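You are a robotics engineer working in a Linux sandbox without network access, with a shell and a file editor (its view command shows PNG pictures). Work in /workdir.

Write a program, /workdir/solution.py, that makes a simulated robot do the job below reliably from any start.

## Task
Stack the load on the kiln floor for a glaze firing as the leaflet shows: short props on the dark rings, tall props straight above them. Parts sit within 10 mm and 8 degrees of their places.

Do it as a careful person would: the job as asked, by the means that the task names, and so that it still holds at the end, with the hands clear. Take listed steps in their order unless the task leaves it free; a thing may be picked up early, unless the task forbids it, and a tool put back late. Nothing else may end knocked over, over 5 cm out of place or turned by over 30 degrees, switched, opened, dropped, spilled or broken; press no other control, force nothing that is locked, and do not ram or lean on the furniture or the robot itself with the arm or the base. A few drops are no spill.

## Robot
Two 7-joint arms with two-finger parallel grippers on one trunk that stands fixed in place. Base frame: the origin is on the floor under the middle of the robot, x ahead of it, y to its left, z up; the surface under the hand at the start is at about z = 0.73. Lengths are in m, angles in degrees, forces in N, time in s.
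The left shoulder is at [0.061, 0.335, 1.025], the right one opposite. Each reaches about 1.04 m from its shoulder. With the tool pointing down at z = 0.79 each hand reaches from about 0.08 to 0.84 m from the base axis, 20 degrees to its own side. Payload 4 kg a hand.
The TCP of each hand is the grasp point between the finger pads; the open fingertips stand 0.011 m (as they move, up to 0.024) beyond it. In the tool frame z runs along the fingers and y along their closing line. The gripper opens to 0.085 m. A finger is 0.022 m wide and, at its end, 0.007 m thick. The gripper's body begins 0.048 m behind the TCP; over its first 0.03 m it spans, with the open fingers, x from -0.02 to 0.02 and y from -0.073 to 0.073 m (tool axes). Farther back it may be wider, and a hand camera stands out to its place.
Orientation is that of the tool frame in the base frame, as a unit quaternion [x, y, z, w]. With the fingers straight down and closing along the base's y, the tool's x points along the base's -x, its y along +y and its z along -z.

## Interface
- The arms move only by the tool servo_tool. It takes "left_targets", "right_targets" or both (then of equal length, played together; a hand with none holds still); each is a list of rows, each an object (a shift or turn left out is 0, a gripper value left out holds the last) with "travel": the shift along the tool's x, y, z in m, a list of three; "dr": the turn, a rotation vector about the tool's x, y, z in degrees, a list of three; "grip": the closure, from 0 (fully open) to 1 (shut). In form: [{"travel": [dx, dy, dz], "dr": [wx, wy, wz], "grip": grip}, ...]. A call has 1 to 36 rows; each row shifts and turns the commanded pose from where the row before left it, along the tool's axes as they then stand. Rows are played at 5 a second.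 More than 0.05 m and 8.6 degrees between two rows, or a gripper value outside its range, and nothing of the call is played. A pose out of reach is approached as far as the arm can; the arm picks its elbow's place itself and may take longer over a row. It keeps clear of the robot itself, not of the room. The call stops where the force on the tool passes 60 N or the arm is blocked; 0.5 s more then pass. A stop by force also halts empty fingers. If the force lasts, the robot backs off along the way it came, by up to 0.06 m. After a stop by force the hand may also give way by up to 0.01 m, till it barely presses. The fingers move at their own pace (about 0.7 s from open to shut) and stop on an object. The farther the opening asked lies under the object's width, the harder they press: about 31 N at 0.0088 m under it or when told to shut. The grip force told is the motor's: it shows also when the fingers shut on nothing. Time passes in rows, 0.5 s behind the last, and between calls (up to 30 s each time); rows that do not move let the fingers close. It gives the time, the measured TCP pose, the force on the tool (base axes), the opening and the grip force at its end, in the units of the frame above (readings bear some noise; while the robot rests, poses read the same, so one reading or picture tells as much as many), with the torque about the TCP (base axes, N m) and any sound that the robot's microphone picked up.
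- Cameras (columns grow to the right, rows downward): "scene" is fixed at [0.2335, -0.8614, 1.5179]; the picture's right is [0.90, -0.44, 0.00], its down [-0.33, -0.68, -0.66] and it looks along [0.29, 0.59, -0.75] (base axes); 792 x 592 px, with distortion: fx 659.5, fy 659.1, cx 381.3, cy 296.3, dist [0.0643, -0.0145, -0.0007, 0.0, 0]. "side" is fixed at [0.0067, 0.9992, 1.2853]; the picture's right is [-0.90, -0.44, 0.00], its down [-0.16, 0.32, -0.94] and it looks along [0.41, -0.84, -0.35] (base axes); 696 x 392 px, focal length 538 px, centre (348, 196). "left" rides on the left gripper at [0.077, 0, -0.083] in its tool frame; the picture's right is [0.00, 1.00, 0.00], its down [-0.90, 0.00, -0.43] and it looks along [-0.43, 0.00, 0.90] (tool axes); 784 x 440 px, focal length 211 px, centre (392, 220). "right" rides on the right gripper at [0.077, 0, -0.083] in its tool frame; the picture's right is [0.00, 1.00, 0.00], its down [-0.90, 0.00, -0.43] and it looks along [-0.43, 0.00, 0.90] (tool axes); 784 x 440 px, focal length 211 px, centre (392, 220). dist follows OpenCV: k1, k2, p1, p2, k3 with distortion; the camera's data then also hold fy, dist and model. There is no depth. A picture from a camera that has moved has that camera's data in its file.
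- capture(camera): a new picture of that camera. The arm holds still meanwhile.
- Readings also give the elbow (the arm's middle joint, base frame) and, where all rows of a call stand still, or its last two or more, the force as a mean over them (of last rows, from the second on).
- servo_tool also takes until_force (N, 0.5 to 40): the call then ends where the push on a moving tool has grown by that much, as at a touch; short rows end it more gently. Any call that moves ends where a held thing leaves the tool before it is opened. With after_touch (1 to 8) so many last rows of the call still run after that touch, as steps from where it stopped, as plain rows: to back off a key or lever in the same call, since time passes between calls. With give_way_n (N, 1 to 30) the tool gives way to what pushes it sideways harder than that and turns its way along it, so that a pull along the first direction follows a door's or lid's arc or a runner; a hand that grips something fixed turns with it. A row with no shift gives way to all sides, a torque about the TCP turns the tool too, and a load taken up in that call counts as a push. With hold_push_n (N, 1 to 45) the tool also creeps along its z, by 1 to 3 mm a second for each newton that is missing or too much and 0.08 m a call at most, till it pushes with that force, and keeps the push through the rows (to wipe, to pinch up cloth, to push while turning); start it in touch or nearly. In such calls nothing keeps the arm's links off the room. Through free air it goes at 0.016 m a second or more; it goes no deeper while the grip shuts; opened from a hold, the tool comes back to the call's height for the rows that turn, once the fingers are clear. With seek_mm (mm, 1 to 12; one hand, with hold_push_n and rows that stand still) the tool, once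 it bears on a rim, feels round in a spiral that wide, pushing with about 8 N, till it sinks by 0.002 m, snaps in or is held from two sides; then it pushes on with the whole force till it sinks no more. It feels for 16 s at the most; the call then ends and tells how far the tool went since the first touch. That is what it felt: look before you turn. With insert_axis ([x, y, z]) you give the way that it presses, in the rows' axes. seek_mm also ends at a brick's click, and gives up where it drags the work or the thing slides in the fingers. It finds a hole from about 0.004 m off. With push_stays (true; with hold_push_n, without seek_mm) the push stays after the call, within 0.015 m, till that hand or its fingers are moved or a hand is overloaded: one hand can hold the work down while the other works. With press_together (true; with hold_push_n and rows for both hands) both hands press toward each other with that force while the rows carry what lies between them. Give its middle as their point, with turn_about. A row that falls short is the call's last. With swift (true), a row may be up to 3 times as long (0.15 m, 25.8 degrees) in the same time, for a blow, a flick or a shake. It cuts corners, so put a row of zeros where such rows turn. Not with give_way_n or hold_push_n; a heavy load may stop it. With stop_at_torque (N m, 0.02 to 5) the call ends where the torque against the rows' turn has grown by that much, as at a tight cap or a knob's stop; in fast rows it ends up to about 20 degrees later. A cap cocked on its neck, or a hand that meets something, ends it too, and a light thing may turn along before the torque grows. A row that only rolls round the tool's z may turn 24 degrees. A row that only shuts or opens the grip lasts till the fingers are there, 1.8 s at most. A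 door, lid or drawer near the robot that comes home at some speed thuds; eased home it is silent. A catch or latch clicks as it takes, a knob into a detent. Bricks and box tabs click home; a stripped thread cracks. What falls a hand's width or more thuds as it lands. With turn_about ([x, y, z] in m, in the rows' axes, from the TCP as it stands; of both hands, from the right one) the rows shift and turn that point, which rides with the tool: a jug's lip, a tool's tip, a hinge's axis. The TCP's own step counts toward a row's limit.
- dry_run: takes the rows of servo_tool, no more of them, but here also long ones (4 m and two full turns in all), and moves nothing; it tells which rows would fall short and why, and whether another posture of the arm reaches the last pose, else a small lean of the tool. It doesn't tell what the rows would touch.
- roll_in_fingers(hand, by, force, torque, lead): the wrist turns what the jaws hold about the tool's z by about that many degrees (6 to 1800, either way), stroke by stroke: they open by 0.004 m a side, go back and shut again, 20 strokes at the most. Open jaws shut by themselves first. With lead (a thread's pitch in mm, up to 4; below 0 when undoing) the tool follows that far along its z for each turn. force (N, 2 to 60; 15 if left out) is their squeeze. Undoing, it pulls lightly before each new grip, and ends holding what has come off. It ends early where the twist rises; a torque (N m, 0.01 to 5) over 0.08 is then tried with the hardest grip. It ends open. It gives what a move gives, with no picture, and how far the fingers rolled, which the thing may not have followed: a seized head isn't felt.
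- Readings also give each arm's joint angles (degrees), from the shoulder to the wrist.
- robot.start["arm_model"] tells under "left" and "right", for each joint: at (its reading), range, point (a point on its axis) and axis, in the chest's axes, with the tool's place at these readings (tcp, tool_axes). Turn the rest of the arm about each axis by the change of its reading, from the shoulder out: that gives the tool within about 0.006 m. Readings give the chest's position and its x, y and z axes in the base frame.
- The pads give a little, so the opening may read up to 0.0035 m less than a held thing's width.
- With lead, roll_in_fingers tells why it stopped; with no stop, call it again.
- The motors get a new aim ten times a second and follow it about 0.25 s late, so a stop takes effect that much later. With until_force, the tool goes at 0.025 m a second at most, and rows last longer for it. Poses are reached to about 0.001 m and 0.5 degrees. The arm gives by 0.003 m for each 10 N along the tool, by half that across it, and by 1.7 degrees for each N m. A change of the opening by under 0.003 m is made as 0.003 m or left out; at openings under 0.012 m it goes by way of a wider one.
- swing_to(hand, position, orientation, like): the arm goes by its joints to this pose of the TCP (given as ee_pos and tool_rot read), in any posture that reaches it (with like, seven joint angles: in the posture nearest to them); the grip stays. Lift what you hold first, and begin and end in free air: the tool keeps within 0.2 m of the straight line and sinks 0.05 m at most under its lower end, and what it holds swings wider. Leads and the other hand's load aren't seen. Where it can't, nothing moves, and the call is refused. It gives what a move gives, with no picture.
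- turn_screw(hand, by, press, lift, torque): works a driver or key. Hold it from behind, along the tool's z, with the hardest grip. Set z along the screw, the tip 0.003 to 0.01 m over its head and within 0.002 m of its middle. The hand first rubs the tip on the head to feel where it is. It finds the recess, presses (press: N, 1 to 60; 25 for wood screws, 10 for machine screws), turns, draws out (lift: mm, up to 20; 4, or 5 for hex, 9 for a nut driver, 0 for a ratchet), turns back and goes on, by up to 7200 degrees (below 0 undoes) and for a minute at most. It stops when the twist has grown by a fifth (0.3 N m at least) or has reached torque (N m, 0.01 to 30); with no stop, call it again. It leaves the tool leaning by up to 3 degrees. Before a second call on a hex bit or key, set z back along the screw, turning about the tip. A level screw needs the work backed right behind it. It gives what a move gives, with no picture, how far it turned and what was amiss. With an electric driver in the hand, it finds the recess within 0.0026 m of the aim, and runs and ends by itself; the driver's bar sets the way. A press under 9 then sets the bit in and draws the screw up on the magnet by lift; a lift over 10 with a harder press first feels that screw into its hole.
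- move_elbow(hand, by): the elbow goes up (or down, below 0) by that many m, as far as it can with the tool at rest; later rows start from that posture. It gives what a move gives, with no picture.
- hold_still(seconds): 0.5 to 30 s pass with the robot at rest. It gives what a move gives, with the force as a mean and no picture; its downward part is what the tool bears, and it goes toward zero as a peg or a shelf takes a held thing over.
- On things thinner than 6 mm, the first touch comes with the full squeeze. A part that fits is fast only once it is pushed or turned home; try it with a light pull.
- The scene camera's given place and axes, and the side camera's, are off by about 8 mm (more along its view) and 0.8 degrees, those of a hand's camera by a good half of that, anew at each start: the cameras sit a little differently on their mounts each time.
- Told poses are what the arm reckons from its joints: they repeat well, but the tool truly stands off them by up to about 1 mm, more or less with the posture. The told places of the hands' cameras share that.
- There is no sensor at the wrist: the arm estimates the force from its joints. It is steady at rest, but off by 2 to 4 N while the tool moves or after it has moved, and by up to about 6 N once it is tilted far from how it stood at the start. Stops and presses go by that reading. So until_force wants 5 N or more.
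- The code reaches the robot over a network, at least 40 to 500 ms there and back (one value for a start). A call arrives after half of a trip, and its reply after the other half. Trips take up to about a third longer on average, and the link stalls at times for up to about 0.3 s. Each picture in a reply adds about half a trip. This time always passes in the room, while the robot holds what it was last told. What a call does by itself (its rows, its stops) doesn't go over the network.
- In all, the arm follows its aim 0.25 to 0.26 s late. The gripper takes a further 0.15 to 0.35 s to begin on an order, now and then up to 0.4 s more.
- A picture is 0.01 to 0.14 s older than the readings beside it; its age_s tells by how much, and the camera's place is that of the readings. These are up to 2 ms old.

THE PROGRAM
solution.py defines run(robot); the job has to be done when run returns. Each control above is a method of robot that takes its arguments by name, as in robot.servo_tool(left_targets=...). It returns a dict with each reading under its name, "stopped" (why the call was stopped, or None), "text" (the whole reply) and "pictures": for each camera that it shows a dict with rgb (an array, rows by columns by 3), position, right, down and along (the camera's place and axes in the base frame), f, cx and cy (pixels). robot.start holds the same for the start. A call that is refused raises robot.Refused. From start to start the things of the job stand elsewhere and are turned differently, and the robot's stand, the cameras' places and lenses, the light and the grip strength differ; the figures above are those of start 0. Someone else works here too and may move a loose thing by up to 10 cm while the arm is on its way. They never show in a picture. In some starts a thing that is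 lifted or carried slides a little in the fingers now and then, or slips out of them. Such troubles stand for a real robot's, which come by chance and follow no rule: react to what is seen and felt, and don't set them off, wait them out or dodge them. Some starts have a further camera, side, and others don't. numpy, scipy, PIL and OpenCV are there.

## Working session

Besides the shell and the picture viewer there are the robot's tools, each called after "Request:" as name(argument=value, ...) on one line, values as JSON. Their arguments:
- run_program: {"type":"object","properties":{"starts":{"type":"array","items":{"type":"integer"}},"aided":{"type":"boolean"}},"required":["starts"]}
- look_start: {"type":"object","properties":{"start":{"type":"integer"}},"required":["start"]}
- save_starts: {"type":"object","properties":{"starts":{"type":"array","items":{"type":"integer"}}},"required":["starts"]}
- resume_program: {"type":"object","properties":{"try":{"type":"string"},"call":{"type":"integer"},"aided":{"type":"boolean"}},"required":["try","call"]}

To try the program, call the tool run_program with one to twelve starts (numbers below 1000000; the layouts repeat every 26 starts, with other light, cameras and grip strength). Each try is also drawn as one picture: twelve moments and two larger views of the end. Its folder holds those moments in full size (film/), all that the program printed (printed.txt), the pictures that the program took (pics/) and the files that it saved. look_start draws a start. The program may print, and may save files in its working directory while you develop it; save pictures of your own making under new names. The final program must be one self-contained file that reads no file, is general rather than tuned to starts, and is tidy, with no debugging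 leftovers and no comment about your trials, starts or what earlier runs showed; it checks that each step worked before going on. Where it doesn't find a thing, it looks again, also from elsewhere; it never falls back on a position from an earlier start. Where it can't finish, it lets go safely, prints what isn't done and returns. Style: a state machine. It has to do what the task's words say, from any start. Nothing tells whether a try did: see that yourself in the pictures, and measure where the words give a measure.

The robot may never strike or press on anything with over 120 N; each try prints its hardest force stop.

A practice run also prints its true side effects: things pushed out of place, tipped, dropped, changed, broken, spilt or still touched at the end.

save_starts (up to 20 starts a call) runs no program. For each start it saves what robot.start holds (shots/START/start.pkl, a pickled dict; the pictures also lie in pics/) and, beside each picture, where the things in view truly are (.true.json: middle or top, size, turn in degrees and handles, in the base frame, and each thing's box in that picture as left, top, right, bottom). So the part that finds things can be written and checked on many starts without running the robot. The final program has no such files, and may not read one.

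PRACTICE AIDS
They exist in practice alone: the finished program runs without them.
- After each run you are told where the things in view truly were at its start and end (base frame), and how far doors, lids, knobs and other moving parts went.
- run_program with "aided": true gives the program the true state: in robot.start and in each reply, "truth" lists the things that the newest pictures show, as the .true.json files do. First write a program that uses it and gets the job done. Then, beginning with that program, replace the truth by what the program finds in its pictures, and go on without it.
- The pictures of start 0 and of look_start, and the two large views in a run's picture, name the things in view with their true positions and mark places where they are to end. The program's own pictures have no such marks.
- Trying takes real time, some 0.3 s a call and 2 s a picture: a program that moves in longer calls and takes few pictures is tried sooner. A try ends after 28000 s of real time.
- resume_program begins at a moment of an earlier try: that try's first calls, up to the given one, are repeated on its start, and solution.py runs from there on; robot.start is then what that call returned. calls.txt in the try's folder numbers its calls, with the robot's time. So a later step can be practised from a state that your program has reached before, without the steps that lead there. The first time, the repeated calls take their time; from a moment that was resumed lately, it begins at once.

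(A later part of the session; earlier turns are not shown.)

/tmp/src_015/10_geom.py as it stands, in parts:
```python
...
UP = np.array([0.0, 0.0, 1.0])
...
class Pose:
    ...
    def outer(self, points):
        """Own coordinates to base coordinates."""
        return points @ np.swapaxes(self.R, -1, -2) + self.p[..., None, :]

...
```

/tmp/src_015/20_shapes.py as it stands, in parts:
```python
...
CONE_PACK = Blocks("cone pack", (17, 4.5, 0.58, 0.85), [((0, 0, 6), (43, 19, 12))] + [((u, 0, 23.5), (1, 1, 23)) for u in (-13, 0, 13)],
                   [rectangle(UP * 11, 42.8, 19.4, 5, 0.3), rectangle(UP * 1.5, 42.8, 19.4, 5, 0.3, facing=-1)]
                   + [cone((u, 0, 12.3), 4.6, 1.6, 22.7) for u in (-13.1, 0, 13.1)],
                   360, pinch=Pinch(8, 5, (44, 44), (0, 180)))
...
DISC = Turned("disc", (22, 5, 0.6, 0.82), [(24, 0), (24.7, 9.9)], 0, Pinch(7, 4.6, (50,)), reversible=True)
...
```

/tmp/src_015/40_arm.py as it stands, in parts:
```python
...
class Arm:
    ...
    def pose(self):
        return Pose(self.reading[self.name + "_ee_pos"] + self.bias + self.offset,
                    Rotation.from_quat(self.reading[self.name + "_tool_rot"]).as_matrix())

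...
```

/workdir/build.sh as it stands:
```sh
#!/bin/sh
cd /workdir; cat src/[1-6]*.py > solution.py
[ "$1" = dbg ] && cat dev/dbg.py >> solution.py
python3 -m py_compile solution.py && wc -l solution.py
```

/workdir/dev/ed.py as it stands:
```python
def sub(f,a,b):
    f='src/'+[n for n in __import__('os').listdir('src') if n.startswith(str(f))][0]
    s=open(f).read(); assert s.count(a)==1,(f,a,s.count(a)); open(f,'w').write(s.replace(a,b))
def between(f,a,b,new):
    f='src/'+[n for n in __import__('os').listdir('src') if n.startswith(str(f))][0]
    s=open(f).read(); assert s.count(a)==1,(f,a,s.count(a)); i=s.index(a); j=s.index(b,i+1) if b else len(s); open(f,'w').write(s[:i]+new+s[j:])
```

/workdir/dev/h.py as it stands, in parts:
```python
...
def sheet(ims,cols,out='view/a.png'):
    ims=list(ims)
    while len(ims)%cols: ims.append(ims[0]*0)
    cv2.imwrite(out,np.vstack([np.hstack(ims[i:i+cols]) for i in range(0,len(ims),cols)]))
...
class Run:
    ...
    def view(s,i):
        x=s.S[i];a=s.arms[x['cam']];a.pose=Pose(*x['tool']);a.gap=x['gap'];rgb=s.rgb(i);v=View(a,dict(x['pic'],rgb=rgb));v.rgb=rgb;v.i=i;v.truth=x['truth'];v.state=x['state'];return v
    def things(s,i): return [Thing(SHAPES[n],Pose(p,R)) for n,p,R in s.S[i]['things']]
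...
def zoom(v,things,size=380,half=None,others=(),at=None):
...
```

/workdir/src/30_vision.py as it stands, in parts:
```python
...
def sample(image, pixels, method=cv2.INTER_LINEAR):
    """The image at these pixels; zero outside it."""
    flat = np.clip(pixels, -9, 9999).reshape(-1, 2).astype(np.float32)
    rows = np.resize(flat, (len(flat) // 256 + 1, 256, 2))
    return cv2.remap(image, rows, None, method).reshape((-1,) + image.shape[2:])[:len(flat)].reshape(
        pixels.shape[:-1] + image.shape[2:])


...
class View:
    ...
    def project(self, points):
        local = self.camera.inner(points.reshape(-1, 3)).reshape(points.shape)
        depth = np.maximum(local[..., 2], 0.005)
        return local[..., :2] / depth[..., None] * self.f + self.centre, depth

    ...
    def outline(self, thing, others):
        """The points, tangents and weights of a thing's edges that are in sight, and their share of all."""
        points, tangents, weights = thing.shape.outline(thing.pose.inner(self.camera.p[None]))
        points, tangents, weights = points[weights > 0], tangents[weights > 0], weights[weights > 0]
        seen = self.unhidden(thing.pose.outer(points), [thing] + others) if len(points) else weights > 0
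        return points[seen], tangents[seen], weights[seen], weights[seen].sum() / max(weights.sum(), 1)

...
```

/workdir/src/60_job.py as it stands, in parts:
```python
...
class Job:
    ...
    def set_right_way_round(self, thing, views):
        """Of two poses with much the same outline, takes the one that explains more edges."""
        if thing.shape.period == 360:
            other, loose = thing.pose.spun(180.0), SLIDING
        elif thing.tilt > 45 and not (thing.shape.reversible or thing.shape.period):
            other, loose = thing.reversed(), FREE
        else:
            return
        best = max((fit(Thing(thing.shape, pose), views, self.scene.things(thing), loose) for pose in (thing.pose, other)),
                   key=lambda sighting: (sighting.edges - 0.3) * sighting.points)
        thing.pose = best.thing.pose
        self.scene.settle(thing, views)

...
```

```bash
cd /workdir && python3 - <<'EOF'
exec(open('dev/ed.py').read())
sub(60,"(sighting.edges - 0.3) * sighting.points","(sighting.quality - 0.5) * sighting.points")
EOF
./build.sh dbg; (for i in $(seq 1 150); do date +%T; free -m | sed -n 2p; ps -eo rss,comm --sort=-rss | head -4 | tr '\n' ' '; echo; sleep 6; done > /tmp/mem.txt 2>&1 &) ; echo ok
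```

```text
1839 solution.py
ok
```

Request:
run_program(starts=[4,5,14,17,18,19,21,22], aided=true)

```text
start 4: the program ran to its end; ended at 1096 s after 482 calls; force stops 0; side effects: none; picture: runs/016_start4/film.png
truly, at the start (base frame, m): kiln floor middle [0.413, -0.05, 0.761], turned -90.0 degrees; short kiln prop middle [0.229, 0.315, 0.76], turned -104.0 degrees; short kiln prop middle [0.24, 0.265, 0.76], turned 42.0 degrees; short kiln prop middle [0.25, 0.19, 0.76], turned -90.0 degrees; vented kiln batt middle [0.455, 0.205, 0.751], turned -90.0 degrees; tall kiln prop middle [0.353, -0.318, 0.77], turned -115.0 degrees; tall kiln prop middle [0.258, -0.448, 0.77], turned 62.0 degrees; tall kiln prop middle [0.264, -0.348, 0.77], turned -123.0 degrees; vented kiln batt middle [0.455, -0.305, 0.751], turned -90.0 degrees; salt dish middle [0.389, 0.359, 0.749], turned -15.0 degrees; small tumbler middle [0.362, -0.502, 0.749], turned 4.0 degrees; salt dish middle [0.329, 0.242, 0.752], turned 72.0 degrees; small tumbler middle [0.405, -0.494, 0.749], turned 173.0 degrees; cone pack middle [0.238, 0.112, 0.756], turned -47.0 degrees; egg cup middle [0.24, -0.287, 0.76], turned -151.0 degrees; little jar middle [0.33, 0.14, 0.76], turned -90.0 degrees
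truly, at the end (base frame, m): kiln floor middle [0.413, -0.05, 0.761], turned -90.0 degrees; short kiln prop middle [0.466, -0.05, 0.805], turned 167.0 degrees; short kiln prop middle [0.372, -0.116, 0.805], turned -62.0 degrees; short kiln prop middle [0.373, 0.017, 0.805], turned 117.0 degrees; vented kiln batt middle [0.421, -0.05, 0.83], turned -90.0 degrees; tall kiln prop middle [0.374, 0.016, 0.866], turned -161.0 degrees; tall kiln prop middle [0.467, -0.05, 0.866], turned -134.0 degrees; tall kiln prop middle [0.373, -0.116, 0.866], turned -139.0 degrees; vented kiln batt middle [0.421, -0.05, 0.901], turned -90.0 degrees; salt dish middle [0.448, -0.108, 0.797], turned -60.0 degrees; small tumbler middle [0.449, 0.007, 0.86], turned -30.0 degrees; salt dish middle [0.449, 0.009, 0.797], turned 179.0 degrees; small tumbler middle [0.446, -0.108, 0.86], turned 150.0 degrees; cone pack middle [0.378, -0.05, 0.801], turned -90.0 degrees; egg cup middle [0.379, -0.049, 0.856], turned 29.0 degrees; little jar middle [0.448, 0.008, 0.927], turned 132.0 degrees
Halted in APPROACH: the left arm fell short
The load is stacked.
t 1096 calls 482 pics 168 real 680 cpu 63

start 5: the program ran to its end; ended at 862 s after 419 calls; force stops 0; side effects: none; picture: runs/016_start5/film.png
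truly, at the start (base frame, m): kiln floor middle [0.513, -0.1, 0.761], turned -90.0 degrees; short kiln prop middle [0.323, 0.217, 0.76], turned 17.0 degrees; short kiln prop middle [0.51, 0.276, 0.76], turned 115.0 degrees; short kiln prop middle [0.418, 0.123, 0.76], turned 107.0 degrees; vented kiln batt middle [0.555, 0.155, 0.751], turned -90.0 degrees; tall kiln prop middle [0.412, -0.55, 0.761], turned 123.0 degrees; tall kiln prop middle [0.432, -0.297, 0.77], turned -146.0 degrees; tall kiln prop middle [0.34, -0.452, 0.77], turned -49.0 degrees; vented kiln batt middle [0.555, -0.355, 0.751], turned -90.0 degrees; salt dish middle [0.446, 0.296, 0.752], turned -154.0 degrees; small tumbler middle [0.398, -0.483, 0.764], turned 5.0 degrees; salt dish middle [0.389, 0.183, 0.752], turned 52.0 degrees; small tumbler middle [0.415, -0.357, 0.764], turned -120.0 degrees; cone pack middle [0.332, 0.124, 0.756], turned -174.0 degrees; egg cup middle [0.525, -0.492, 0.76], turned -134.0 degrees; little jar middle [0.43, 0.052, 0.76], turned 102.0 degrees
truly, at the end (base frame, m): kiln floor middle [0.513, -0.1, 0.761], turned -90.0 degrees; short kiln prop middle [0.474, -0.165, 0.805], turned 165.0 degrees; short kiln prop middle [0.569, -0.1, 0.805], turned -139.0 degrees; short kiln prop middle [0.474, -0.033, 0.805], turned -87.0 degrees; vented kiln batt middle [0.522, -0.1, 0.83], turned -90.0 degrees; tall kiln prop middle [0.568, -0.1, 0.866], turned -177.0 degrees; tall kiln prop middle [0.473, -0.034, 0.866], turned -40.0 degrees; tall kiln prop middle [0.474, -0.166, 0.866], turned 87.0 degrees; vented kiln batt middle [0.521, -0.099, 0.901], turned -90.0 degrees; salt dish middle [0.548, -0.159, 0.797], turned -80.0 degrees; small tumbler middle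 [0.549, -0.158, 0.86], turned -40.0 degrees; salt dish middle [0.549, -0.042, 0.797], turned 141.0 degrees; small tumbler middle [0.55, -0.041, 0.86], turned 180.0 degrees; cone pack middle [0.478, -0.1, 0.801], turned -90.0 degrees; egg cup middle [0.479, -0.1, 0.856], turned -105.0 degrees; little jar middle [0.549, -0.042, 0.927], turned 41.0 degrees
Halted in GRASP: the fingers didn't close on the disc
The load is stacked.
t 862 calls 419 pics 150 real 537 cpu 37

start 14: the program ran to its end; ended at 852 s after 442 calls; force stops 0; side effects: none; picture: runs/016_start14/film.png
truly, at the start (base frame, m): kiln floor middle [0.474, 0.087, 0.761], turned 95.0 degrees; short kiln prop middle [0.396, 0.398, 0.76], turned -85.0 degrees; short kiln prop middle [0.304, 0.433, 0.76], turned 130.0 degrees; short kiln prop middle [0.3, 0.29, 0.76], turned -90.0 degrees; vented kiln batt middle [0.505, 0.305, 0.751], turned -90.0 degrees; tall kiln prop middle [0.438, -0.345, 0.77], turned 12.0 degrees; tall kiln prop middle [0.398, -0.416, 0.761], turned 169.0 degrees; tall kiln prop middle [0.33, -0.235, 0.77], turned 20.0 degrees; vented kiln batt middle [0.505, -0.205, 0.751], turned -90.0 degrees; salt dish middle [0.478, 0.46, 0.749], turned 139.0 degrees; small tumbler middle [0.313, -0.34, 0.764], turned -152.0 degrees; salt dish middle [0.38, 0.325, 0.752], turned -90.0 degrees; small tumbler middle [0.392, -0.253, 0.764], turned -33.0 degrees; cone pack middle [0.3, 0.22, 0.756], turned -90.0 degrees; egg cup middle [0.483, -0.388, 0.749], turned -177.0 degrees; little jar middle [0.359, 0.25, 0.76], turned 121.0 degrees
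truly, at the end (base frame, m): kiln floor middle [0.474, 0.087, 0.761], turned 95.0 degrees; short kiln prop middle [0.507, 0.156, 0.805], turned -66.0 degrees; short kiln prop middle [0.419, 0.082, 0.805], turned 135.0 degrees; short kiln prop middle [0.518, 0.025, 0.805], turned 78.0 degrees; vented kiln batt middle [0.465, 0.086, 0.83], turned -85.0 degrees; tall kiln prop middle [0.508, 0.155, 0.866], turned -55.0 degrees; tall kiln prop middle [0.419, 0.082, 0.866], turned -36.0 degrees; tall kiln prop middle [0.519, 0.024, 0.866], turned 40.0 degrees; vented kiln batt middle [0.466, 0.086, 0.901], turned -86.0 degrees; salt dish middle [0.434, 0.143, 0.797], turned -84.0 degrees; small tumbler middle [0.434, 0.142, 0.86], turned 122.0 degrees; salt dish middle [0.443, 0.027, 0.797], turned -160.0 degrees; small tumbler middle [0.442, 0.027, 0.86], turned 78.0 degrees; cone pack middle [0.508, 0.089, 0.801], turned 95.0 degrees; egg cup middle [0.507, 0.091, 0.856], turned 21.0 degrees; little jar middle [0.442, 0.027, 0.927], turned 171.0 degrees
The load is stacked.
t 852 calls 442 pics 159 real 568 cpu 43

start 17: the program ran to its end; ended at 742 s after 422 calls; force stops 0; side effects: none; picture: runs/016_start17/film.png
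truly, at the start (base frame, m): kiln floor middle [0.413, 0.05, 0.761], turned -90.0 degrees; short kiln prop middle [0.212, 0.403, 0.76], turned 119.0 degrees; short kiln prop middle [0.27, 0.37, 0.76], turned -146.0 degrees; short kiln prop middle [0.25, 0.29, 0.76], turned -90.0 degrees; vented kiln batt middle [0.455, 0.305, 0.751], turned -90.0 degrees; tall kiln prop middle [0.338, -0.399, 0.761], turned 134.0 degrees; tall kiln prop middle [0.257, -0.407, 0.761], turned 170.0 degrees; tall kiln prop middle [0.411, -0.404, 0.761], turned -94.0 degrees; vented kiln batt middle [0.455, -0.205, 0.751], turned -90.0 degrees; salt dish middle [0.318, 0.429, 0.752], turned 76.0 degrees; small tumbler middle [0.33, -0.305, 0.764], turned -90.0 degrees; salt dish middle [0.391, 0.43, 0.752], turned 77.0 degrees; small tumbler middle [0.35, -0.239, 0.764], turned 125.0 degrees; cone pack middle [0.225, 0.233, 0.756], turned -31.0 degrees; egg cup middle [0.347, -0.158, 0.76], turned -97.0 degrees; little jar middle [0.33, 0.24, 0.76], turned -90.0 degrees
truly, at the end (base frame, m): kiln floor middle [0.413, 0.05, 0.761], turned -90.0 degrees; short kiln prop middle [0.467, 0.05, 0.805], turned -1.0 degrees; short kiln prop middle [0.375, -0.015, 0.805], turned 48.0 degrees; short kiln prop middle [0.373, 0.117, 0.805], turned -179.0 degrees; vented kiln batt middle [0.421, 0.05, 0.901], turned -89.0 degrees; tall kiln prop middle [0.375, 0.115, 0.866], turned 88.0 degrees; tall kiln prop middle [0.469, 0.05, 0.866], turned 126.0 degrees; tall kiln prop middle [0.373, -0.015, 0.866], turned 32.0 degrees; vented kiln batt middle [0.422, 0.05, 0.83], turned 90.0 degrees; salt dish middle [0.45, -0.008, 0.797], turned 122.0 degrees; small tumbler middle [0.45, -0.008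, 0.86], turned -165.0 degrees; salt dish middle [0.448, 0.109, 0.797], turned 46.0 degrees; small tumbler middle [0.449, 0.109, 0.86], turned -14.0 degrees; cone pack middle [0.379, 0.05, 0.801], turned -90.0 degrees; egg cup middle [0.378, 0.051, 0.856], turned -23.0 degrees; little jar middle [0.449, 0.109, 0.927], turned -15.0 degrees
The load is stacked.
t 742 calls 422 pics 150 real 499 cpu 38

start 18: the program ran to its end; ended at 970 s after 411 calls; force stops 0; side effects: none; picture: runs/016_start18/film.png
truly, at the start (base frame, m): kiln floor middle [0.413, -0.05, 0.761], turned -90.0 degrees; short kiln prop middle [0.209, 0.24, 0.76], turned 163.0 degrees; short kiln prop middle [0.248, 0.313, 0.76], turned -67.0 degrees; short kiln prop middle [0.25, 0.19, 0.76], turned -90.0 degrees; vented kiln batt middle [0.455, 0.205, 0.751], turned -90.0 degrees; tall kiln prop middle [0.34, -0.579, 0.761], turned -53.0 degrees; tall kiln prop middle [0.459, -0.484, 0.761], turned 89.0 degrees; tall kiln prop middle [0.28, -0.32, 0.77], turned -20.0 degrees; vented kiln batt middle [0.455, -0.305, 0.751], turned -90.0 degrees; salt dish middle [0.372, 0.337, 0.752], turned -155.0 degrees; small tumbler middle [0.343, -0.352, 0.764], turned 81.0 degrees; salt dish middle [0.33, 0.225, 0.752], turned -90.0 degrees; small tumbler middle [0.41, -0.437, 0.764], turned 178.0 degrees; cone pack middle [0.321, 0.089, 0.756], turned -8.0 degrees; egg cup middle [0.26, -0.4, 0.76], turned 178.0 degrees; little jar middle [0.33, 0.14, 0.76], turned -90.0 degrees
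truly, at the end (base frame, m): kiln floor middle [0.413, -0.05, 0.761], turned -90.0 degrees; short kiln prop middle [0.375, -0.115, 0.805], turned 74.0 degrees; short kiln prop middle [0.469, -0.049, 0.805], turned -156.0 degrees; short kiln prop middle [0.375, 0.014, 0.805], turned -133.0 degrees; vented kiln batt middle [0.455, 0.205, 0.751], turned -90.0 degrees; tall kiln prop middle [0.34, -0.579, 0.761], turned -53.0 degrees; tall kiln prop middle [0.459, -0.484, 0.761], turned 89.0 degrees; tall kiln prop middle [0.28, -0.32, 0.77], turned -20.0 degrees; vented kiln batt middle [0.455, -0.305, 0.751], turned -90.0 degrees; salt dish middle [0.372, 0.337, 0.752], turned -155.0 degrees; small tumbler middle [0.343, -0.352, 0.764], turned 81.0 degrees; salt dish middle [0.33, 0.225, 0.752], turned -90.0 degrees; small tumbler middle [0.41, -0.437, 0.764], turned 178.0 degrees; cone pack middle [0.321, 0.089, 0.756], turned -8.0 degrees; egg cup middle [0.26, -0.4, 0.76], turned 178.0 degrees; little jar middle [0.33, 0.14, 0.76], turned -90.0 degrees
Can't go on: too many tries at plans for the cone pack
Not done: step 3 cone pack, step 3 salt dish, step 3 salt dish, step 4 batt, step 5 tall prop, step 5 tall prop, step 5 tall prop, step 6 egg cup, step 6 tumbler, step 6 tumbler, step 7 batt, step 8 cup, step 8 disc, step 8 jar, step 9 vase, step 9 lid
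t 970 calls 411 pics 167 real 541 cpu 58

start 19: the program ran to its end; ended at 863 s after 415 calls; force stops 0; side effects: none; picture: runs/016_start19/film.png
truly, at the start (base frame, m): kiln floor middle [0.572, 0.158, 0.761], turned 178.0 degrees; short kiln prop middle [0.415, 0.539, 0.743], turned -174.0 degrees; short kiln prop middle [0.597, 0.485, 0.76], turned 9.0 degrees; short kiln prop middle [0.398, 0.343, 0.76], turned -89.0 degrees; vented kiln batt middle [0.603, 0.361, 0.751], turned -89.0 degrees; tall kiln prop middle [0.605, -0.267, 0.77], turned 61.0 degrees; tall kiln prop middle [0.405, -0.394, 0.761], turned 22.0 degrees; tall kiln prop middle [0.472, -0.155, 0.77], turned -81.0 degrees; vented kiln batt middle [0.61, -0.148, 0.751], turned -89.0 degrees; salt dish middle [0.491, 0.46, 0.752], turned -58.0 degrees; small tumbler middle [0.449, -0.258, 0.764], turned -161.0 degrees; salt dish middle [0.361, 0.397, 0.752], turned 87.0 degrees; small tumbler middle [0.524, -0.389, 0.755], turned 37.0 degrees; cone pack middle [0.384, 0.289, 0.756], turned -53.0 degrees; egg cup middle [0.465, -0.073, 0.76], turned -50.0 degrees; little jar middle [0.484, 0.338, 0.76], turned -85.0 degrees
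truly, at the end (base frame, m): kiln floor middle [0.572, 0.158, 0.761], turned 178.0 degrees; short kiln prop middle [0.571, 0.106, 0.805], turned 91.0 degrees; short kiln prop middle [0.508, 0.199, 0.805], turned -23.0 degrees; short kiln prop middle [0.64, 0.196, 0.805], turned 98.0 degrees; vented kiln batt middle [0.573, 0.15, 0.83], turned -2.0 degrees; tall kiln prop middle [0.507, 0.198, 0.866], turned 14.0 degrees; tall kiln prop middle [0.57, 0.103, 0.866], turned -56.0 degrees; tall kiln prop middle [0.639, 0.195, 0.866], turned -54.0 degrees; vented kiln batt middle [0.573, 0.15, 0.901], turned 178.0 degrees; salt dish middle [0.63, 0.12, 0.797], turned 45.0 degrees; small tumbler middle [0.629, 0.121, 0.86], turned -47.0 degrees; salt dish middle [0.513, 0.124, 0.797], turned 42.0 degrees; small tumbler middle [0.512, 0.124, 0.86], turned -98.0 degrees; cone pack middle [0.574, 0.192, 0.801], turned 178.0 degrees; egg cup middle [0.574, 0.192, 0.856], turned 142.0 degrees; little jar middle [0.629, 0.119, 0.927], turned -177.0 degrees
The load is stacked.
t 863 calls 415 pics 149 real 544 cpu 39

start 21: the program ran to its end; ended at 752 s after 422 calls; force stops 0; side effects: none; picture: runs/016_start21/film.png
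truly, at the start (base frame, m): kiln floor middle [0.463, 0.1, 0.761], turned -90.0 degrees; short kiln prop middle [0.443, 0.537, 0.743], turned 178.0 degrees; short kiln prop middle [0.319, 0.408, 0.76], turned 68.0 degrees; short kiln prop middle [0.3, 0.34, 0.76], turned -90.0 degrees; vented kiln batt middle [0.505, 0.355, 0.751], turned -90.0 degrees; tall kiln prop middle [0.397, -0.358, 0.761], turned -109.0 degrees; tall kiln prop middle [0.324, -0.161, 0.77], turned -101.0 degrees; tall kiln prop middle [0.464, -0.348, 0.761], turned -102.0 degrees; vented kiln batt middle [0.505, -0.155, 0.751], turned -90.0 degrees; salt dish middle [0.277, 0.495, 0.752], turned 160.0 degrees; small tumbler middle [0.305, -0.228, 0.764], turned -68.0 degrees; salt dish middle [0.38, 0.375, 0.752], turned -90.0 degrees; small tumbler middle [0.38, -0.18, 0.764], turned -90.0 degrees; cone pack middle [0.297, 0.289, 0.756], turned -15.0 degrees; egg cup middle [0.38, -0.105, 0.76], turned -90.0 degrees; little jar middle [0.38, 0.29, 0.76], turned -90.0 degrees
truly, at the end (base frame, m): kiln floor middle [0.463, 0.1, 0.761], turned -90.0 degrees; short kiln prop middle [0.518, 0.1, 0.805], turned 42.0 degrees; short kiln prop middle [0.423, 0.034, 0.805], turned -37.0 degrees; short kiln prop middle [0.424, 0.167, 0.805], turned 165.0 degrees; vented kiln batt middle [0.471, 0.1, 0.901], turned -90.0 degrees; tall kiln prop middle [0.519, 0.101, 0.866], turned 162.0 degrees; tall kiln prop middle [0.425, 0.166, 0.866], turned -87.0 degrees; tall kiln prop middle [0.423, 0.035, 0.866], turned -101.0 degrees; vented kiln batt middle [0.471, 0.1, 0.83], turned 90.0 degrees; salt dish middle [0.499, 0.042, 0.797], turned -169.0 degrees; small tumbler middle [0.499, 0.041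, 0.86], turned 156.0 degrees; salt dish middle [0.5, 0.157, 0.797], turned 165.0 degrees; small tumbler middle [0.498, 0.158, 0.86], turned 30.0 degrees; cone pack middle [0.428, 0.099, 0.801], turned -90.0 degrees; egg cup middle [0.43, 0.1, 0.856], turned -150.0 degrees; little jar middle [0.499, 0.158, 0.927], turned 120.0 degrees
The load is stacked.
t 752 calls 422 pics 150 real 506 cpu 40

start 22: the program ran to its end; ended at 679 s after 401 calls; force stops 0; side effects: none; picture: runs/016_start22/film.png
truly, at the start (base frame, m): kiln floor middle [0.563, -0.05, 0.761], turned -90.0 degrees; short kiln prop middle [0.586, 0.339, 0.76], turned 56.0 degrees; short kiln prop middle [0.515, 0.342, 0.76], turned -100.0 degrees; short kiln prop middle [0.38, 0.175, 0.76], turned -75.0 degrees; vented kiln batt middle [0.605, 0.205, 0.751], turned -90.0 degrees; tall kiln prop middle [0.589, -0.448, 0.77], turned -24.0 degrees; tall kiln prop middle [0.461, -0.501, 0.761], turned -27.0 degrees; tall kiln prop middle [0.412, -0.275, 0.77], turned 156.0 degrees; vented kiln batt middle [0.605, -0.305, 0.751], turned -90.0 degrees; salt dish middle [0.446, 0.328, 0.752], turned -170.0 degrees; small tumbler middle [0.415, -0.391, 0.764], turned -84.0 degrees; salt dish middle [0.48, 0.225, 0.752], turned -90.0 degrees; small tumbler middle [0.48, -0.33, 0.764], turned -90.0 degrees; cone pack middle [0.425, 0.114, 0.756], turned 70.0 degrees; egg cup middle [0.501, -0.222, 0.76], turned 25.0 degrees; little jar middle [0.48, 0.14, 0.76], turned -90.0 degrees
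truly, at the end (base frame, m): kiln floor middle [0.563, -0.05, 0.761], turned -90.0 degrees; short kiln prop middle [0.617, -0.049, 0.805], turned -34.0 degrees; short kiln prop middle [0.523, -0.116, 0.805], turned -84.0 degrees; short kiln prop middle [0.523, 0.016, 0.805], turned 15.0 degrees; vented kiln batt middle [0.571, -0.05, 0.83], turned -90.0 degrees; tall kiln prop middle [0.523, -0.116, 0.866], turned -38.0 degrees; tall kiln prop middle [0.618, -0.049, 0.866], turned 34.0 degrees; tall kiln prop middle [0.52, 0.016, 0.866], turned 56.0 degrees; vented kiln batt middle [0.571, -0.05, 0.901], turned -90.0 degrees; salt dish middle [0.6, -0.107, 0.797], turned -93.0 degrees; small tumbler middle [0.599, -0.108, 0.86], turned -129.0 degrees; salt dish middle [0.598, 0.009, 0.797], turned 135.0 degrees; small tumbler middle [0.598, 0.009, 0.86], turned -45.0 degrees; cone pack middle [0.528, -0.05, 0.801], turned -90.0 degrees; egg cup middle [0.528, -0.05, 0.856], turned -156.0 degrees; little jar middle [0.599, 0.008, 0.927], turned 15.0 degrees
The load is stacked.
t 679 calls 401 pics 144 real 461 cpu 37
```

```bash
cd /workdir && grep Mem /tmp/mem.txt | awk '{print $3}' | sort -n | tail -2; sed -n 60,66p /tmp/mem.txt; grep -v "^    pic" runs/016_start18/log.txt | grep -n "cone pack" | cut -c1-190 | head -30; echo; grep -n "!!" -B9 -A6 runs/016_start5/log.txt | cut -c1-190;echo; grep -n "!!" -B7 -A2 runs/016_start4/log.txt | cut -c1-290
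```

```text
3450
3452
  RSS COMMAND 455688 python3.13 445508 python3.13 445500 python3.13 
19:38:13
Mem:            3984        3406         132          13         674         578
  RSS COMMAND 445520 python3.13 445500 python3.13 445492 python3.13 
19:38:19
Mem:            3984        3419         121          13         672         565
  RSS COMMAND 445548 python3.13 445544 python3.13 445532 python3.13 
12:      fit review cone pack q 0.65/0.89 shown 3.0 moved [-0.8,0.2,-0.0] 2.6  err[-1.5,-0.1,0.4] tilt 2/0 dyaw -1.0
13:      fit <genexpr> cone pack q 0.64/0.90 shown 3.0 moved [-0.0,-0.2,0.0] 0.1  err[-1.5,-0.3,0.4] tilt 0/0 dyaw -0.9
14:      fit <genexpr> cone pack q 0.65/0.89 shown 3.0 moved [0.0,-0.0,0.0] 0.0  err[-1.4,-0.1,0.4] tilt 2/0 dyaw -1.0
15:      fit <genexpr> cone pack q 0.64/0.90 shown 3.0 moved [0.0,-0.0,0.0] 0.0  err[-1.5,-0.3,0.4] tilt 0/0 dyaw -0.9
16:      fit <genexpr> cone pack q 0.54/0.87 shown 3.0 moved [-0.8,-0.1,0.0] 0.1  err[-2.3,-0.4,0.4] tilt 0/0 dyaw 179.0
17:      fit <genexpr> cone pack q 0.64/0.90 shown 3.0 moved [-0.0,0.0,0.0] 0.0  err[-1.5,-0.3,0.4] tilt 0/0 dyaw -0.9
18:      fit <genexpr> cone pack q 0.64/0.90 shown 3.0 moved [-0.0,0.0,0.0] 0.0  err[-1.5,-0.3,0.4] tilt 0/0 dyaw -0.9
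84:  plan cone pack [319.5,88.7,756.4] tilt 0 right  [378.5,-50.0,785.4] cost 3.1+5.3 lean 15/15 open 24/16 ease 51/46
86:      fit recheck cone pack q 0.62/0.66 shown 1.0 moved [0.3,0.1,0.0] 0.5  err[-1.2,-0.2,0.4] tilt 0/0 dyaw -0.4
87:      fit recheck cone pack q 0.58/0.33 shown 0.9 moved [0.1,0.3,0.0] 1.3  err[-1.1,0.1,0.4] tilt 0/0 dyaw 0.9
95:      fit review cone pack q 0.65/0.87 shown 3.0 moved [-0.2,0.2,0.1] 1.7  err[-1.4,0.0,0.5] tilt 2/0 dyaw -0.6
96:      fit <genexpr> cone pack q 0.64/0.86 shown 3.0 moved [-0.0,-0.2,0.0] 0.1  err[-1.4,-0.2,0.4] tilt 0/0 dyaw -0.5
97:      fit <genexpr> cone pack q 0.65/0.87 shown 3.0 moved [0.0,-0.0,0.0] 0.0  err[-1.4,0.0,0.5] tilt 2/0 dyaw -0.6
98:      fit <genexpr> cone pack q 0.64/0.86 shown 3.0 moved [0.0,-0.0,0.0] 0.0  err[-1.4,-0.2,0.4] tilt 0/0 dyaw -0.5
99:      fit <genexpr> cone pack q 0.55/0.85 shown 3.0 moved [-0.8,-0.0,0.0] 0.0  err[-2.3,-0.2,0.4] tilt 0/0 dyaw 179.5
100:      fit <genexpr> cone pack q 0.64/0.86 shown 3.0 moved [-0.0,0.0,0.0] 0.0  err[-1.4,-0.2,0.4] tilt 0/0 dyaw -0.5
101:      fit <genexpr> cone pack q 0.64/0.86 shown 3.0 moved [-0.0,0.0,0.0] 0.0  err[-1.4,-0.2,0.4] tilt 0/0 dyaw -0.5
104:  plan cone pack [319.6,88.8,756.4] tilt 0 right  [378.5,-50.0,785.4] cost 3.1+4.2 lean 15/15 open 24/16 ease 51/46
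106:      fit recheck cone pack q 0.64/0.59 shown 1.0 moved [0.1,0.1,0.0] 0.4  err[-1.3,-0.1,0.4] tilt 0/0 dyaw -0.1
107:      fit recheck cone pack q 0.53/0.35 shown 0.9 moved [0.2,0.6,0.0] 0.0  err[-1.2,0.4,0.4] tilt 0/0 dyaw -0.1
115:      fit review cone pack q 0.66/0.86 shown 3.0 moved [0.0,0.3,0.1] 1.7  err[-1.3,0.1,0.5] tilt 2/0 dyaw -0.6
116:      fit <genexpr> cone pack q 0.65/0.86 shown 3.0 moved [-0.1,-0.2,0.0] 0.0  err[-1.4,-0.0,0.4] tilt 0/0 dyaw -0.6
117:      fit <genexpr> cone pack q 0.66/0.86 shown 3.0 moved [0.0,-0.0,0.0] 0.0  err[-1.3,0.1,0.5] tilt 2/0 dyaw -0.6
118:      fit <genexpr> cone pack q 0.65/0.86 shown 3.0 moved [-0.0,0.0,0.0] 0.0  err[-1.4,-0.0,0.4] tilt 0/0 dyaw -0.6
119:      fit <genexpr> cone pack q 0.53/0.86 shown 3.0 moved [-0.6,-0.1,0.0] 0.4  err[-2.0,-0.2,0.4] tilt 0/0 dyaw 179.7
120:      fit <genexpr> cone pack q 0.65/0.86 shown 3.0 moved [0.0,-0.0,0.0] 0.0  err[-1.4,-0.0,0.4] tilt 0/0 dyaw -0.6
121:      fit <genexpr> cone pack q 0.65/0.86 shown 3.0 moved [0.0,-0.0,0.0] 0.0  err[-1.4,-0.0,0.4] tilt 0/0 dyaw -0.6
124:  plan cone pack [319.6,89.0,756.4] tilt 0 right  [378.5,-50.0,785.4] cost 3.1+4.0 lean 15/15 open 24/16 ease 51/46
126:      fit recheck cone pack q 0.65/0.68 shown 1.0 moved [0.2,-0.2,0.0] 0.6  err[-1.2,-0.3,0.4] tilt 0/0 dyaw -0.0
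127:      fit recheck cone pack q 0.60/0.33 shown 0.9 moved [-0.0,0.3,0.0] 0.7  err[-1.2,0.0,0.4] tilt 0/0 dyaw -0.8

504-APPROACH t=686 call 330
505-    pic 118 call 332
506-      fit recheck disc q 0.75/1.00 shown 1.0 moved [-0.5,-0.2,0.0] 0.0 
507-    pic 119 call 334
508-      fit recheck disc q 0.76/0.84 shown 1.0 moved [0.6,-0.9,0.0] 0.0 
509-GRASP t=696 call 334
510-    pic 120 call 336
511-      fit grasp disc q 0.66/0.87 shown 1.0 moved [-0.1,0.1,0.0] 0.0 
512-  grip 0 off plan [-1.0,0.5,-0.2] 0.2 then [-0.0,-0.0,-8.6] 0.6
513:  !! Halted the fingers didn't close on the disc
514-RECOVER t=701 call 337
515-  grip 74 off plan [195.7,156.3,113.0] 60.0 then [-0.1,-2.1,-0.8] 0.4
516-INSPECT t=706 call 339
517-    pic 121 call 341
518-    pic 122 call 343
519-    pic 123 call 345

483-CHECK t=776 call 332
484-    pic 117 call 334
485-      fit recheck tumbler q 0.87/1.00 shown 1.0 moved [2.1,-0.7,0.0] 0.6  err[1.3,-0.8,2.1] tilt 90/88
486-INSPECT t=778 call 334
487-CHOOSE t=778 call 334
488-  plan tumbler [308.3,295.2,760.1] tilt 90 left  [449.3,-108.1,837.5] cost 3.6+6.4 lean 45/45 open 24/24 ease 36/46
489-APPROACH t=794 call 339
490:  !! Halted the left arm fell short
491-RECOVER t=802 call 340
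492-INSPECT t=804 call 341
```

```bash
cd /workdir && sed -n 498,545p runs/016_start5/log.txt | cut -c1-170; grep -n "recheck cone pack" -B1 runs/016_start18/log.txt | grep pic | head -2; cat > /tmp/a.py <<'EOF'
exec(open('dev/h.py').read())
r=Run('016_start5');ims=[]
for i in (119,120,121,122):
    T=r.things(120);d=[t for t in T if t.shape is DISC];ims.append(zoom(r.view(i),d,size=380,half=110))
print(d[0].pose.p,r.S[120]['tool'],r.S[120]['gap'],r.S[120]['held'])
r=Run('016_start18')
I=[i for i,s in enumerate(r.S) if s['state']=='approach' and r.things(i)[s['focus']].shape is CONE_PACK][:2]
for i in I:
    T=r.things(i);d=[t for t in T if t.shape is CONE_PACK];v=r.view(i);ims.append(zoom(v,d,size=380))
    p=v.outline(d[0],[])[0];ins=0.8*p[p[:,2]<=.012]+.1*.012*UP;print(sample(v.hsv,v.project(d[0].pose.outer(ins))[0],cv2.INTER_NEAREST).round(2).T.tolist())
sheet(ims,3)
EOF
python3 /tmp/a.py
```

```text
CHECK t=684 call 326
    pic 117 call 328
      fit recheck cup q 0.84/0.82 shown 1.0 moved [-1.1,-0.0,0.0] 0.0 
INSPECT t=686 call 328
CHOOSE t=686 call 328
  plan disc [351.7,-271.6,745.1] tilt 0 right  [549.7,-158.8,908.6] cost 4.5+0.9 lean 15/15 open 24/24 ease 19/44
APPROACH t=686 call 330
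    pic 118 call 332
      fit recheck disc q 0.75/1.00 shown 1.0 moved [-0.5,-0.2,0.0] 0.0 
    pic 119 call 334
      fit recheck disc q 0.76/0.84 shown 1.0 moved [0.6,-0.9,0.0] 0.0 
GRASP t=696 call 334
    pic 120 call 336
      fit grasp disc q 0.66/0.87 shown 1.0 moved [-0.1,0.1,0.0] 0.0 
  grip 0 off plan [-1.0,0.5,-0.2] 0.2 then [-0.0,-0.0,-8.6] 0.6
  !! Halted the fingers didn't close on the disc
RECOVER t=701 call 337
  grip 74 off plan [195.7,156.3,113.0] 60.0 then [-0.1,-2.1,-0.8] 0.4
INSPECT t=706 call 339
    pic 121 call 341
    pic 122 call 343
    pic 123 call 345
      fit review disc q 0.77/0.98 shown 3.0 moved [-1.5,1.0,-0.4] 1.4 
      fit <genexpr> disc q 0.76/0.98 shown 3.0 moved [0.1,-0.0,0.0] 0.0 
      fit <genexpr> disc q 0.77/0.98 shown 3.0 moved [-0.0,-0.0,0.0] 0.0 
      fit review vase q 0.73/0.97 shown 2.8 moved [0.4,-0.1,0.3] 0.1 
      fit <genexpr> vase q 0.72/0.97 shown 2.8 moved [-0.1,0.1,0.0] 0.0 
      fit <genexpr> vase q 0.73/0.97 shown 2.8 moved [0.0,0.0,0.0] 0.0 
INSPECT t=719 call 345
CHOOSE t=719 call 345
  plan disc [350.4,-271.8,745.1] tilt 0 right  [549.7,-158.8,908.6] cost 4.7+0.9 lean 15/15 open 24/24 ease 17/44
APPROACH t=719 call 347
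    pic 124 call 349
      fit recheck disc q 0.72/1.00 shown 1.0 moved [-0.1,0.9,0.0] 0.0 
    pic 125 call 351
      fit recheck disc q 0.63/0.92 shown 1.0 moved [0.9,0.2,0.0] 0.0 
GRASP t=727 call 351
    pic 126 call 353
      fit grasp disc q 0.60/0.97 shown 0.9 moved [-0.5,-0.2,0.0] 0.0 
  grip 0 off plan [-0.1,0.1,-0.3] 0.3 then [-0.1,-0.0,-0.2] 0.1
  gap 49.1 of 50.0 q [30.0, 36.0, 7.0, 126.0, 16.0, 28.0, 36.0]
LIFT t=732 call 354
    pic 127 call 356
      fit measure_hold disc q 0.47/0.93 shown 0.8 moved [-0.0,0.0,-0.0] 0.0 
  hold expected | change [0.0,0.0,0.0] 0 | now
CARRY t=734 call 356
  gap 49.1 of 50.0 q [33.0, 30.0, 35.0, 90.0, -35.0, 64.0, -92.0]
SET_DOWN t=744 call 358
128-    pic 42 call 113
130-    pic 43 call 115
[ 0.35179996 -0.27277137  0.74011575] (array([ 0.35442977, -0.27609426,  0.76659478]), array([[ 0.68166788, -0.70759167, -0.18612608],
       [-0.68369738, -0.7066154 ,  0.18235288],
       [-0.26055093,  0.00294981, -0.9654556 ]])) 0.0748 (array([ 0.00181173, -0.        ,  0.02647399]), array([[-2.14478618e-16,  9.65925826e-01, -2.58819045e-01],
       [ 1.00000000e+00,  2.22044605e-16,  0.00000000e+00],
       [ 5.74693726e-17, -2.58819045e-01, -9.65925826e-01]]))
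[[21.450000762939453, 23.579999923706055, 17.309999465942383, 16.649999618530273, 20.100000381469727, 17.81999969482422, 17.559999465942383, 17.579999923706055, 25.329999923706055, 17.56999969482422, 14.920000076293945, 16.530000686645508, 17.209999084472656, 16.93000030517578, 15.569999694824219, 16.219999313354492, 16.309999465942383, 15.890000343322754, 16.90999984741211, 16.729999542236328, 16.81999969482422, 16.530000686645508, 16.139999389648438, 16.450000762939453, 16.959999084472656, 17.010000228881836, 16.209999084472656, 15.800000190734863, 15.5, 14.680000305175781, 15.109999656677246, 15.8100004196167, 16.229999542236328, 16.8799991607666, 17.030000686645508], [0.23000000417232513, 0.23000000417232513, 0.5799999833106995, 0.5099999904632568, 0.10999999940395355, 0.3700000047683716, 0.5899999737739563, 0.5099999904632568, 0.10000000149011612, 0.3199999928474426, 0.3400000035762787, 0.5799999833106995, 0.6399999856948853, 0.6200000047683716, 0.6100000143051147, 0.6200000047683716, 0.6200000047683716, 0.6100000143051147, 0.6200000047683716, 0.6200000047683716, 0.6200000047683716, 0.6100000143051147, 0.6200000047683716, 0.6100000143051147, 0.46000000834465027, 0.4699999988079071, 0.6100000143051147, 0.6000000238418579, 0.5699999928474426, 0.550000011920929, 0.5600000023841858, 0.5799999833106995, 0.6100000143051147, 0.6100000143051147, 0.6000000238418579]]
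[[28.260000228881836, 18.030000686645508, 16.75, 17.200000762939453, 29.389999389648438, 16.780000686645508, 17.790000915527344, 18.360000610351562, 26.239999771118164, 20.950000762939453, 19.959999084472656, 17.34000015258789, 17.829999923706055, 8.6899995803833, 290.17999267578125, 236.97000122070312, 215.55999755859375, 220.94000244140625, 300.989990234375, 11.850000381469727, 15.670000076293945, 15.779999732971191, 16.149999618530273, 16.8799991607666, 17.15999984741211, 18.899999618530273, 205.8000030517578, 207.52000427246094, 207.07000732421875, 202.13999938964844, 208.7899932861328, 204.9600067138672, 206.60000610351562, 206.80999755859375, 226.55999755859375], [0.18000000715255737, 0.2199999988079071, 0.6299999952316284, 0.5, 0.10999999940395355, 0.4000000059604645, 0.6200000047683716, 0.41999998688697815, 0.14000000059604645, 0.3199999928474426, 0.44999998807907104, 0.6200000047683716, 0.6700000166893005, 0.3499999940395355, 0.07000000029802322, 0.05999999865889549, 0.1599999964237213, 0.11999999731779099, 0.05000000074505806, 0.3499999940395355, 0.5899999737739563, 0.6200000047683716, 0.6200000047683716, 0.6200000047683716, 0.4399999976158142, 0.4399999976158142, 0.20999999344348907, 0.23999999463558197, 0.25, 0.23000000417232513, 0.2199999988079071, 0.2199999988079071, 0.23999999463558197, 0.20000000298023224, 0.05999999865889549]]
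```

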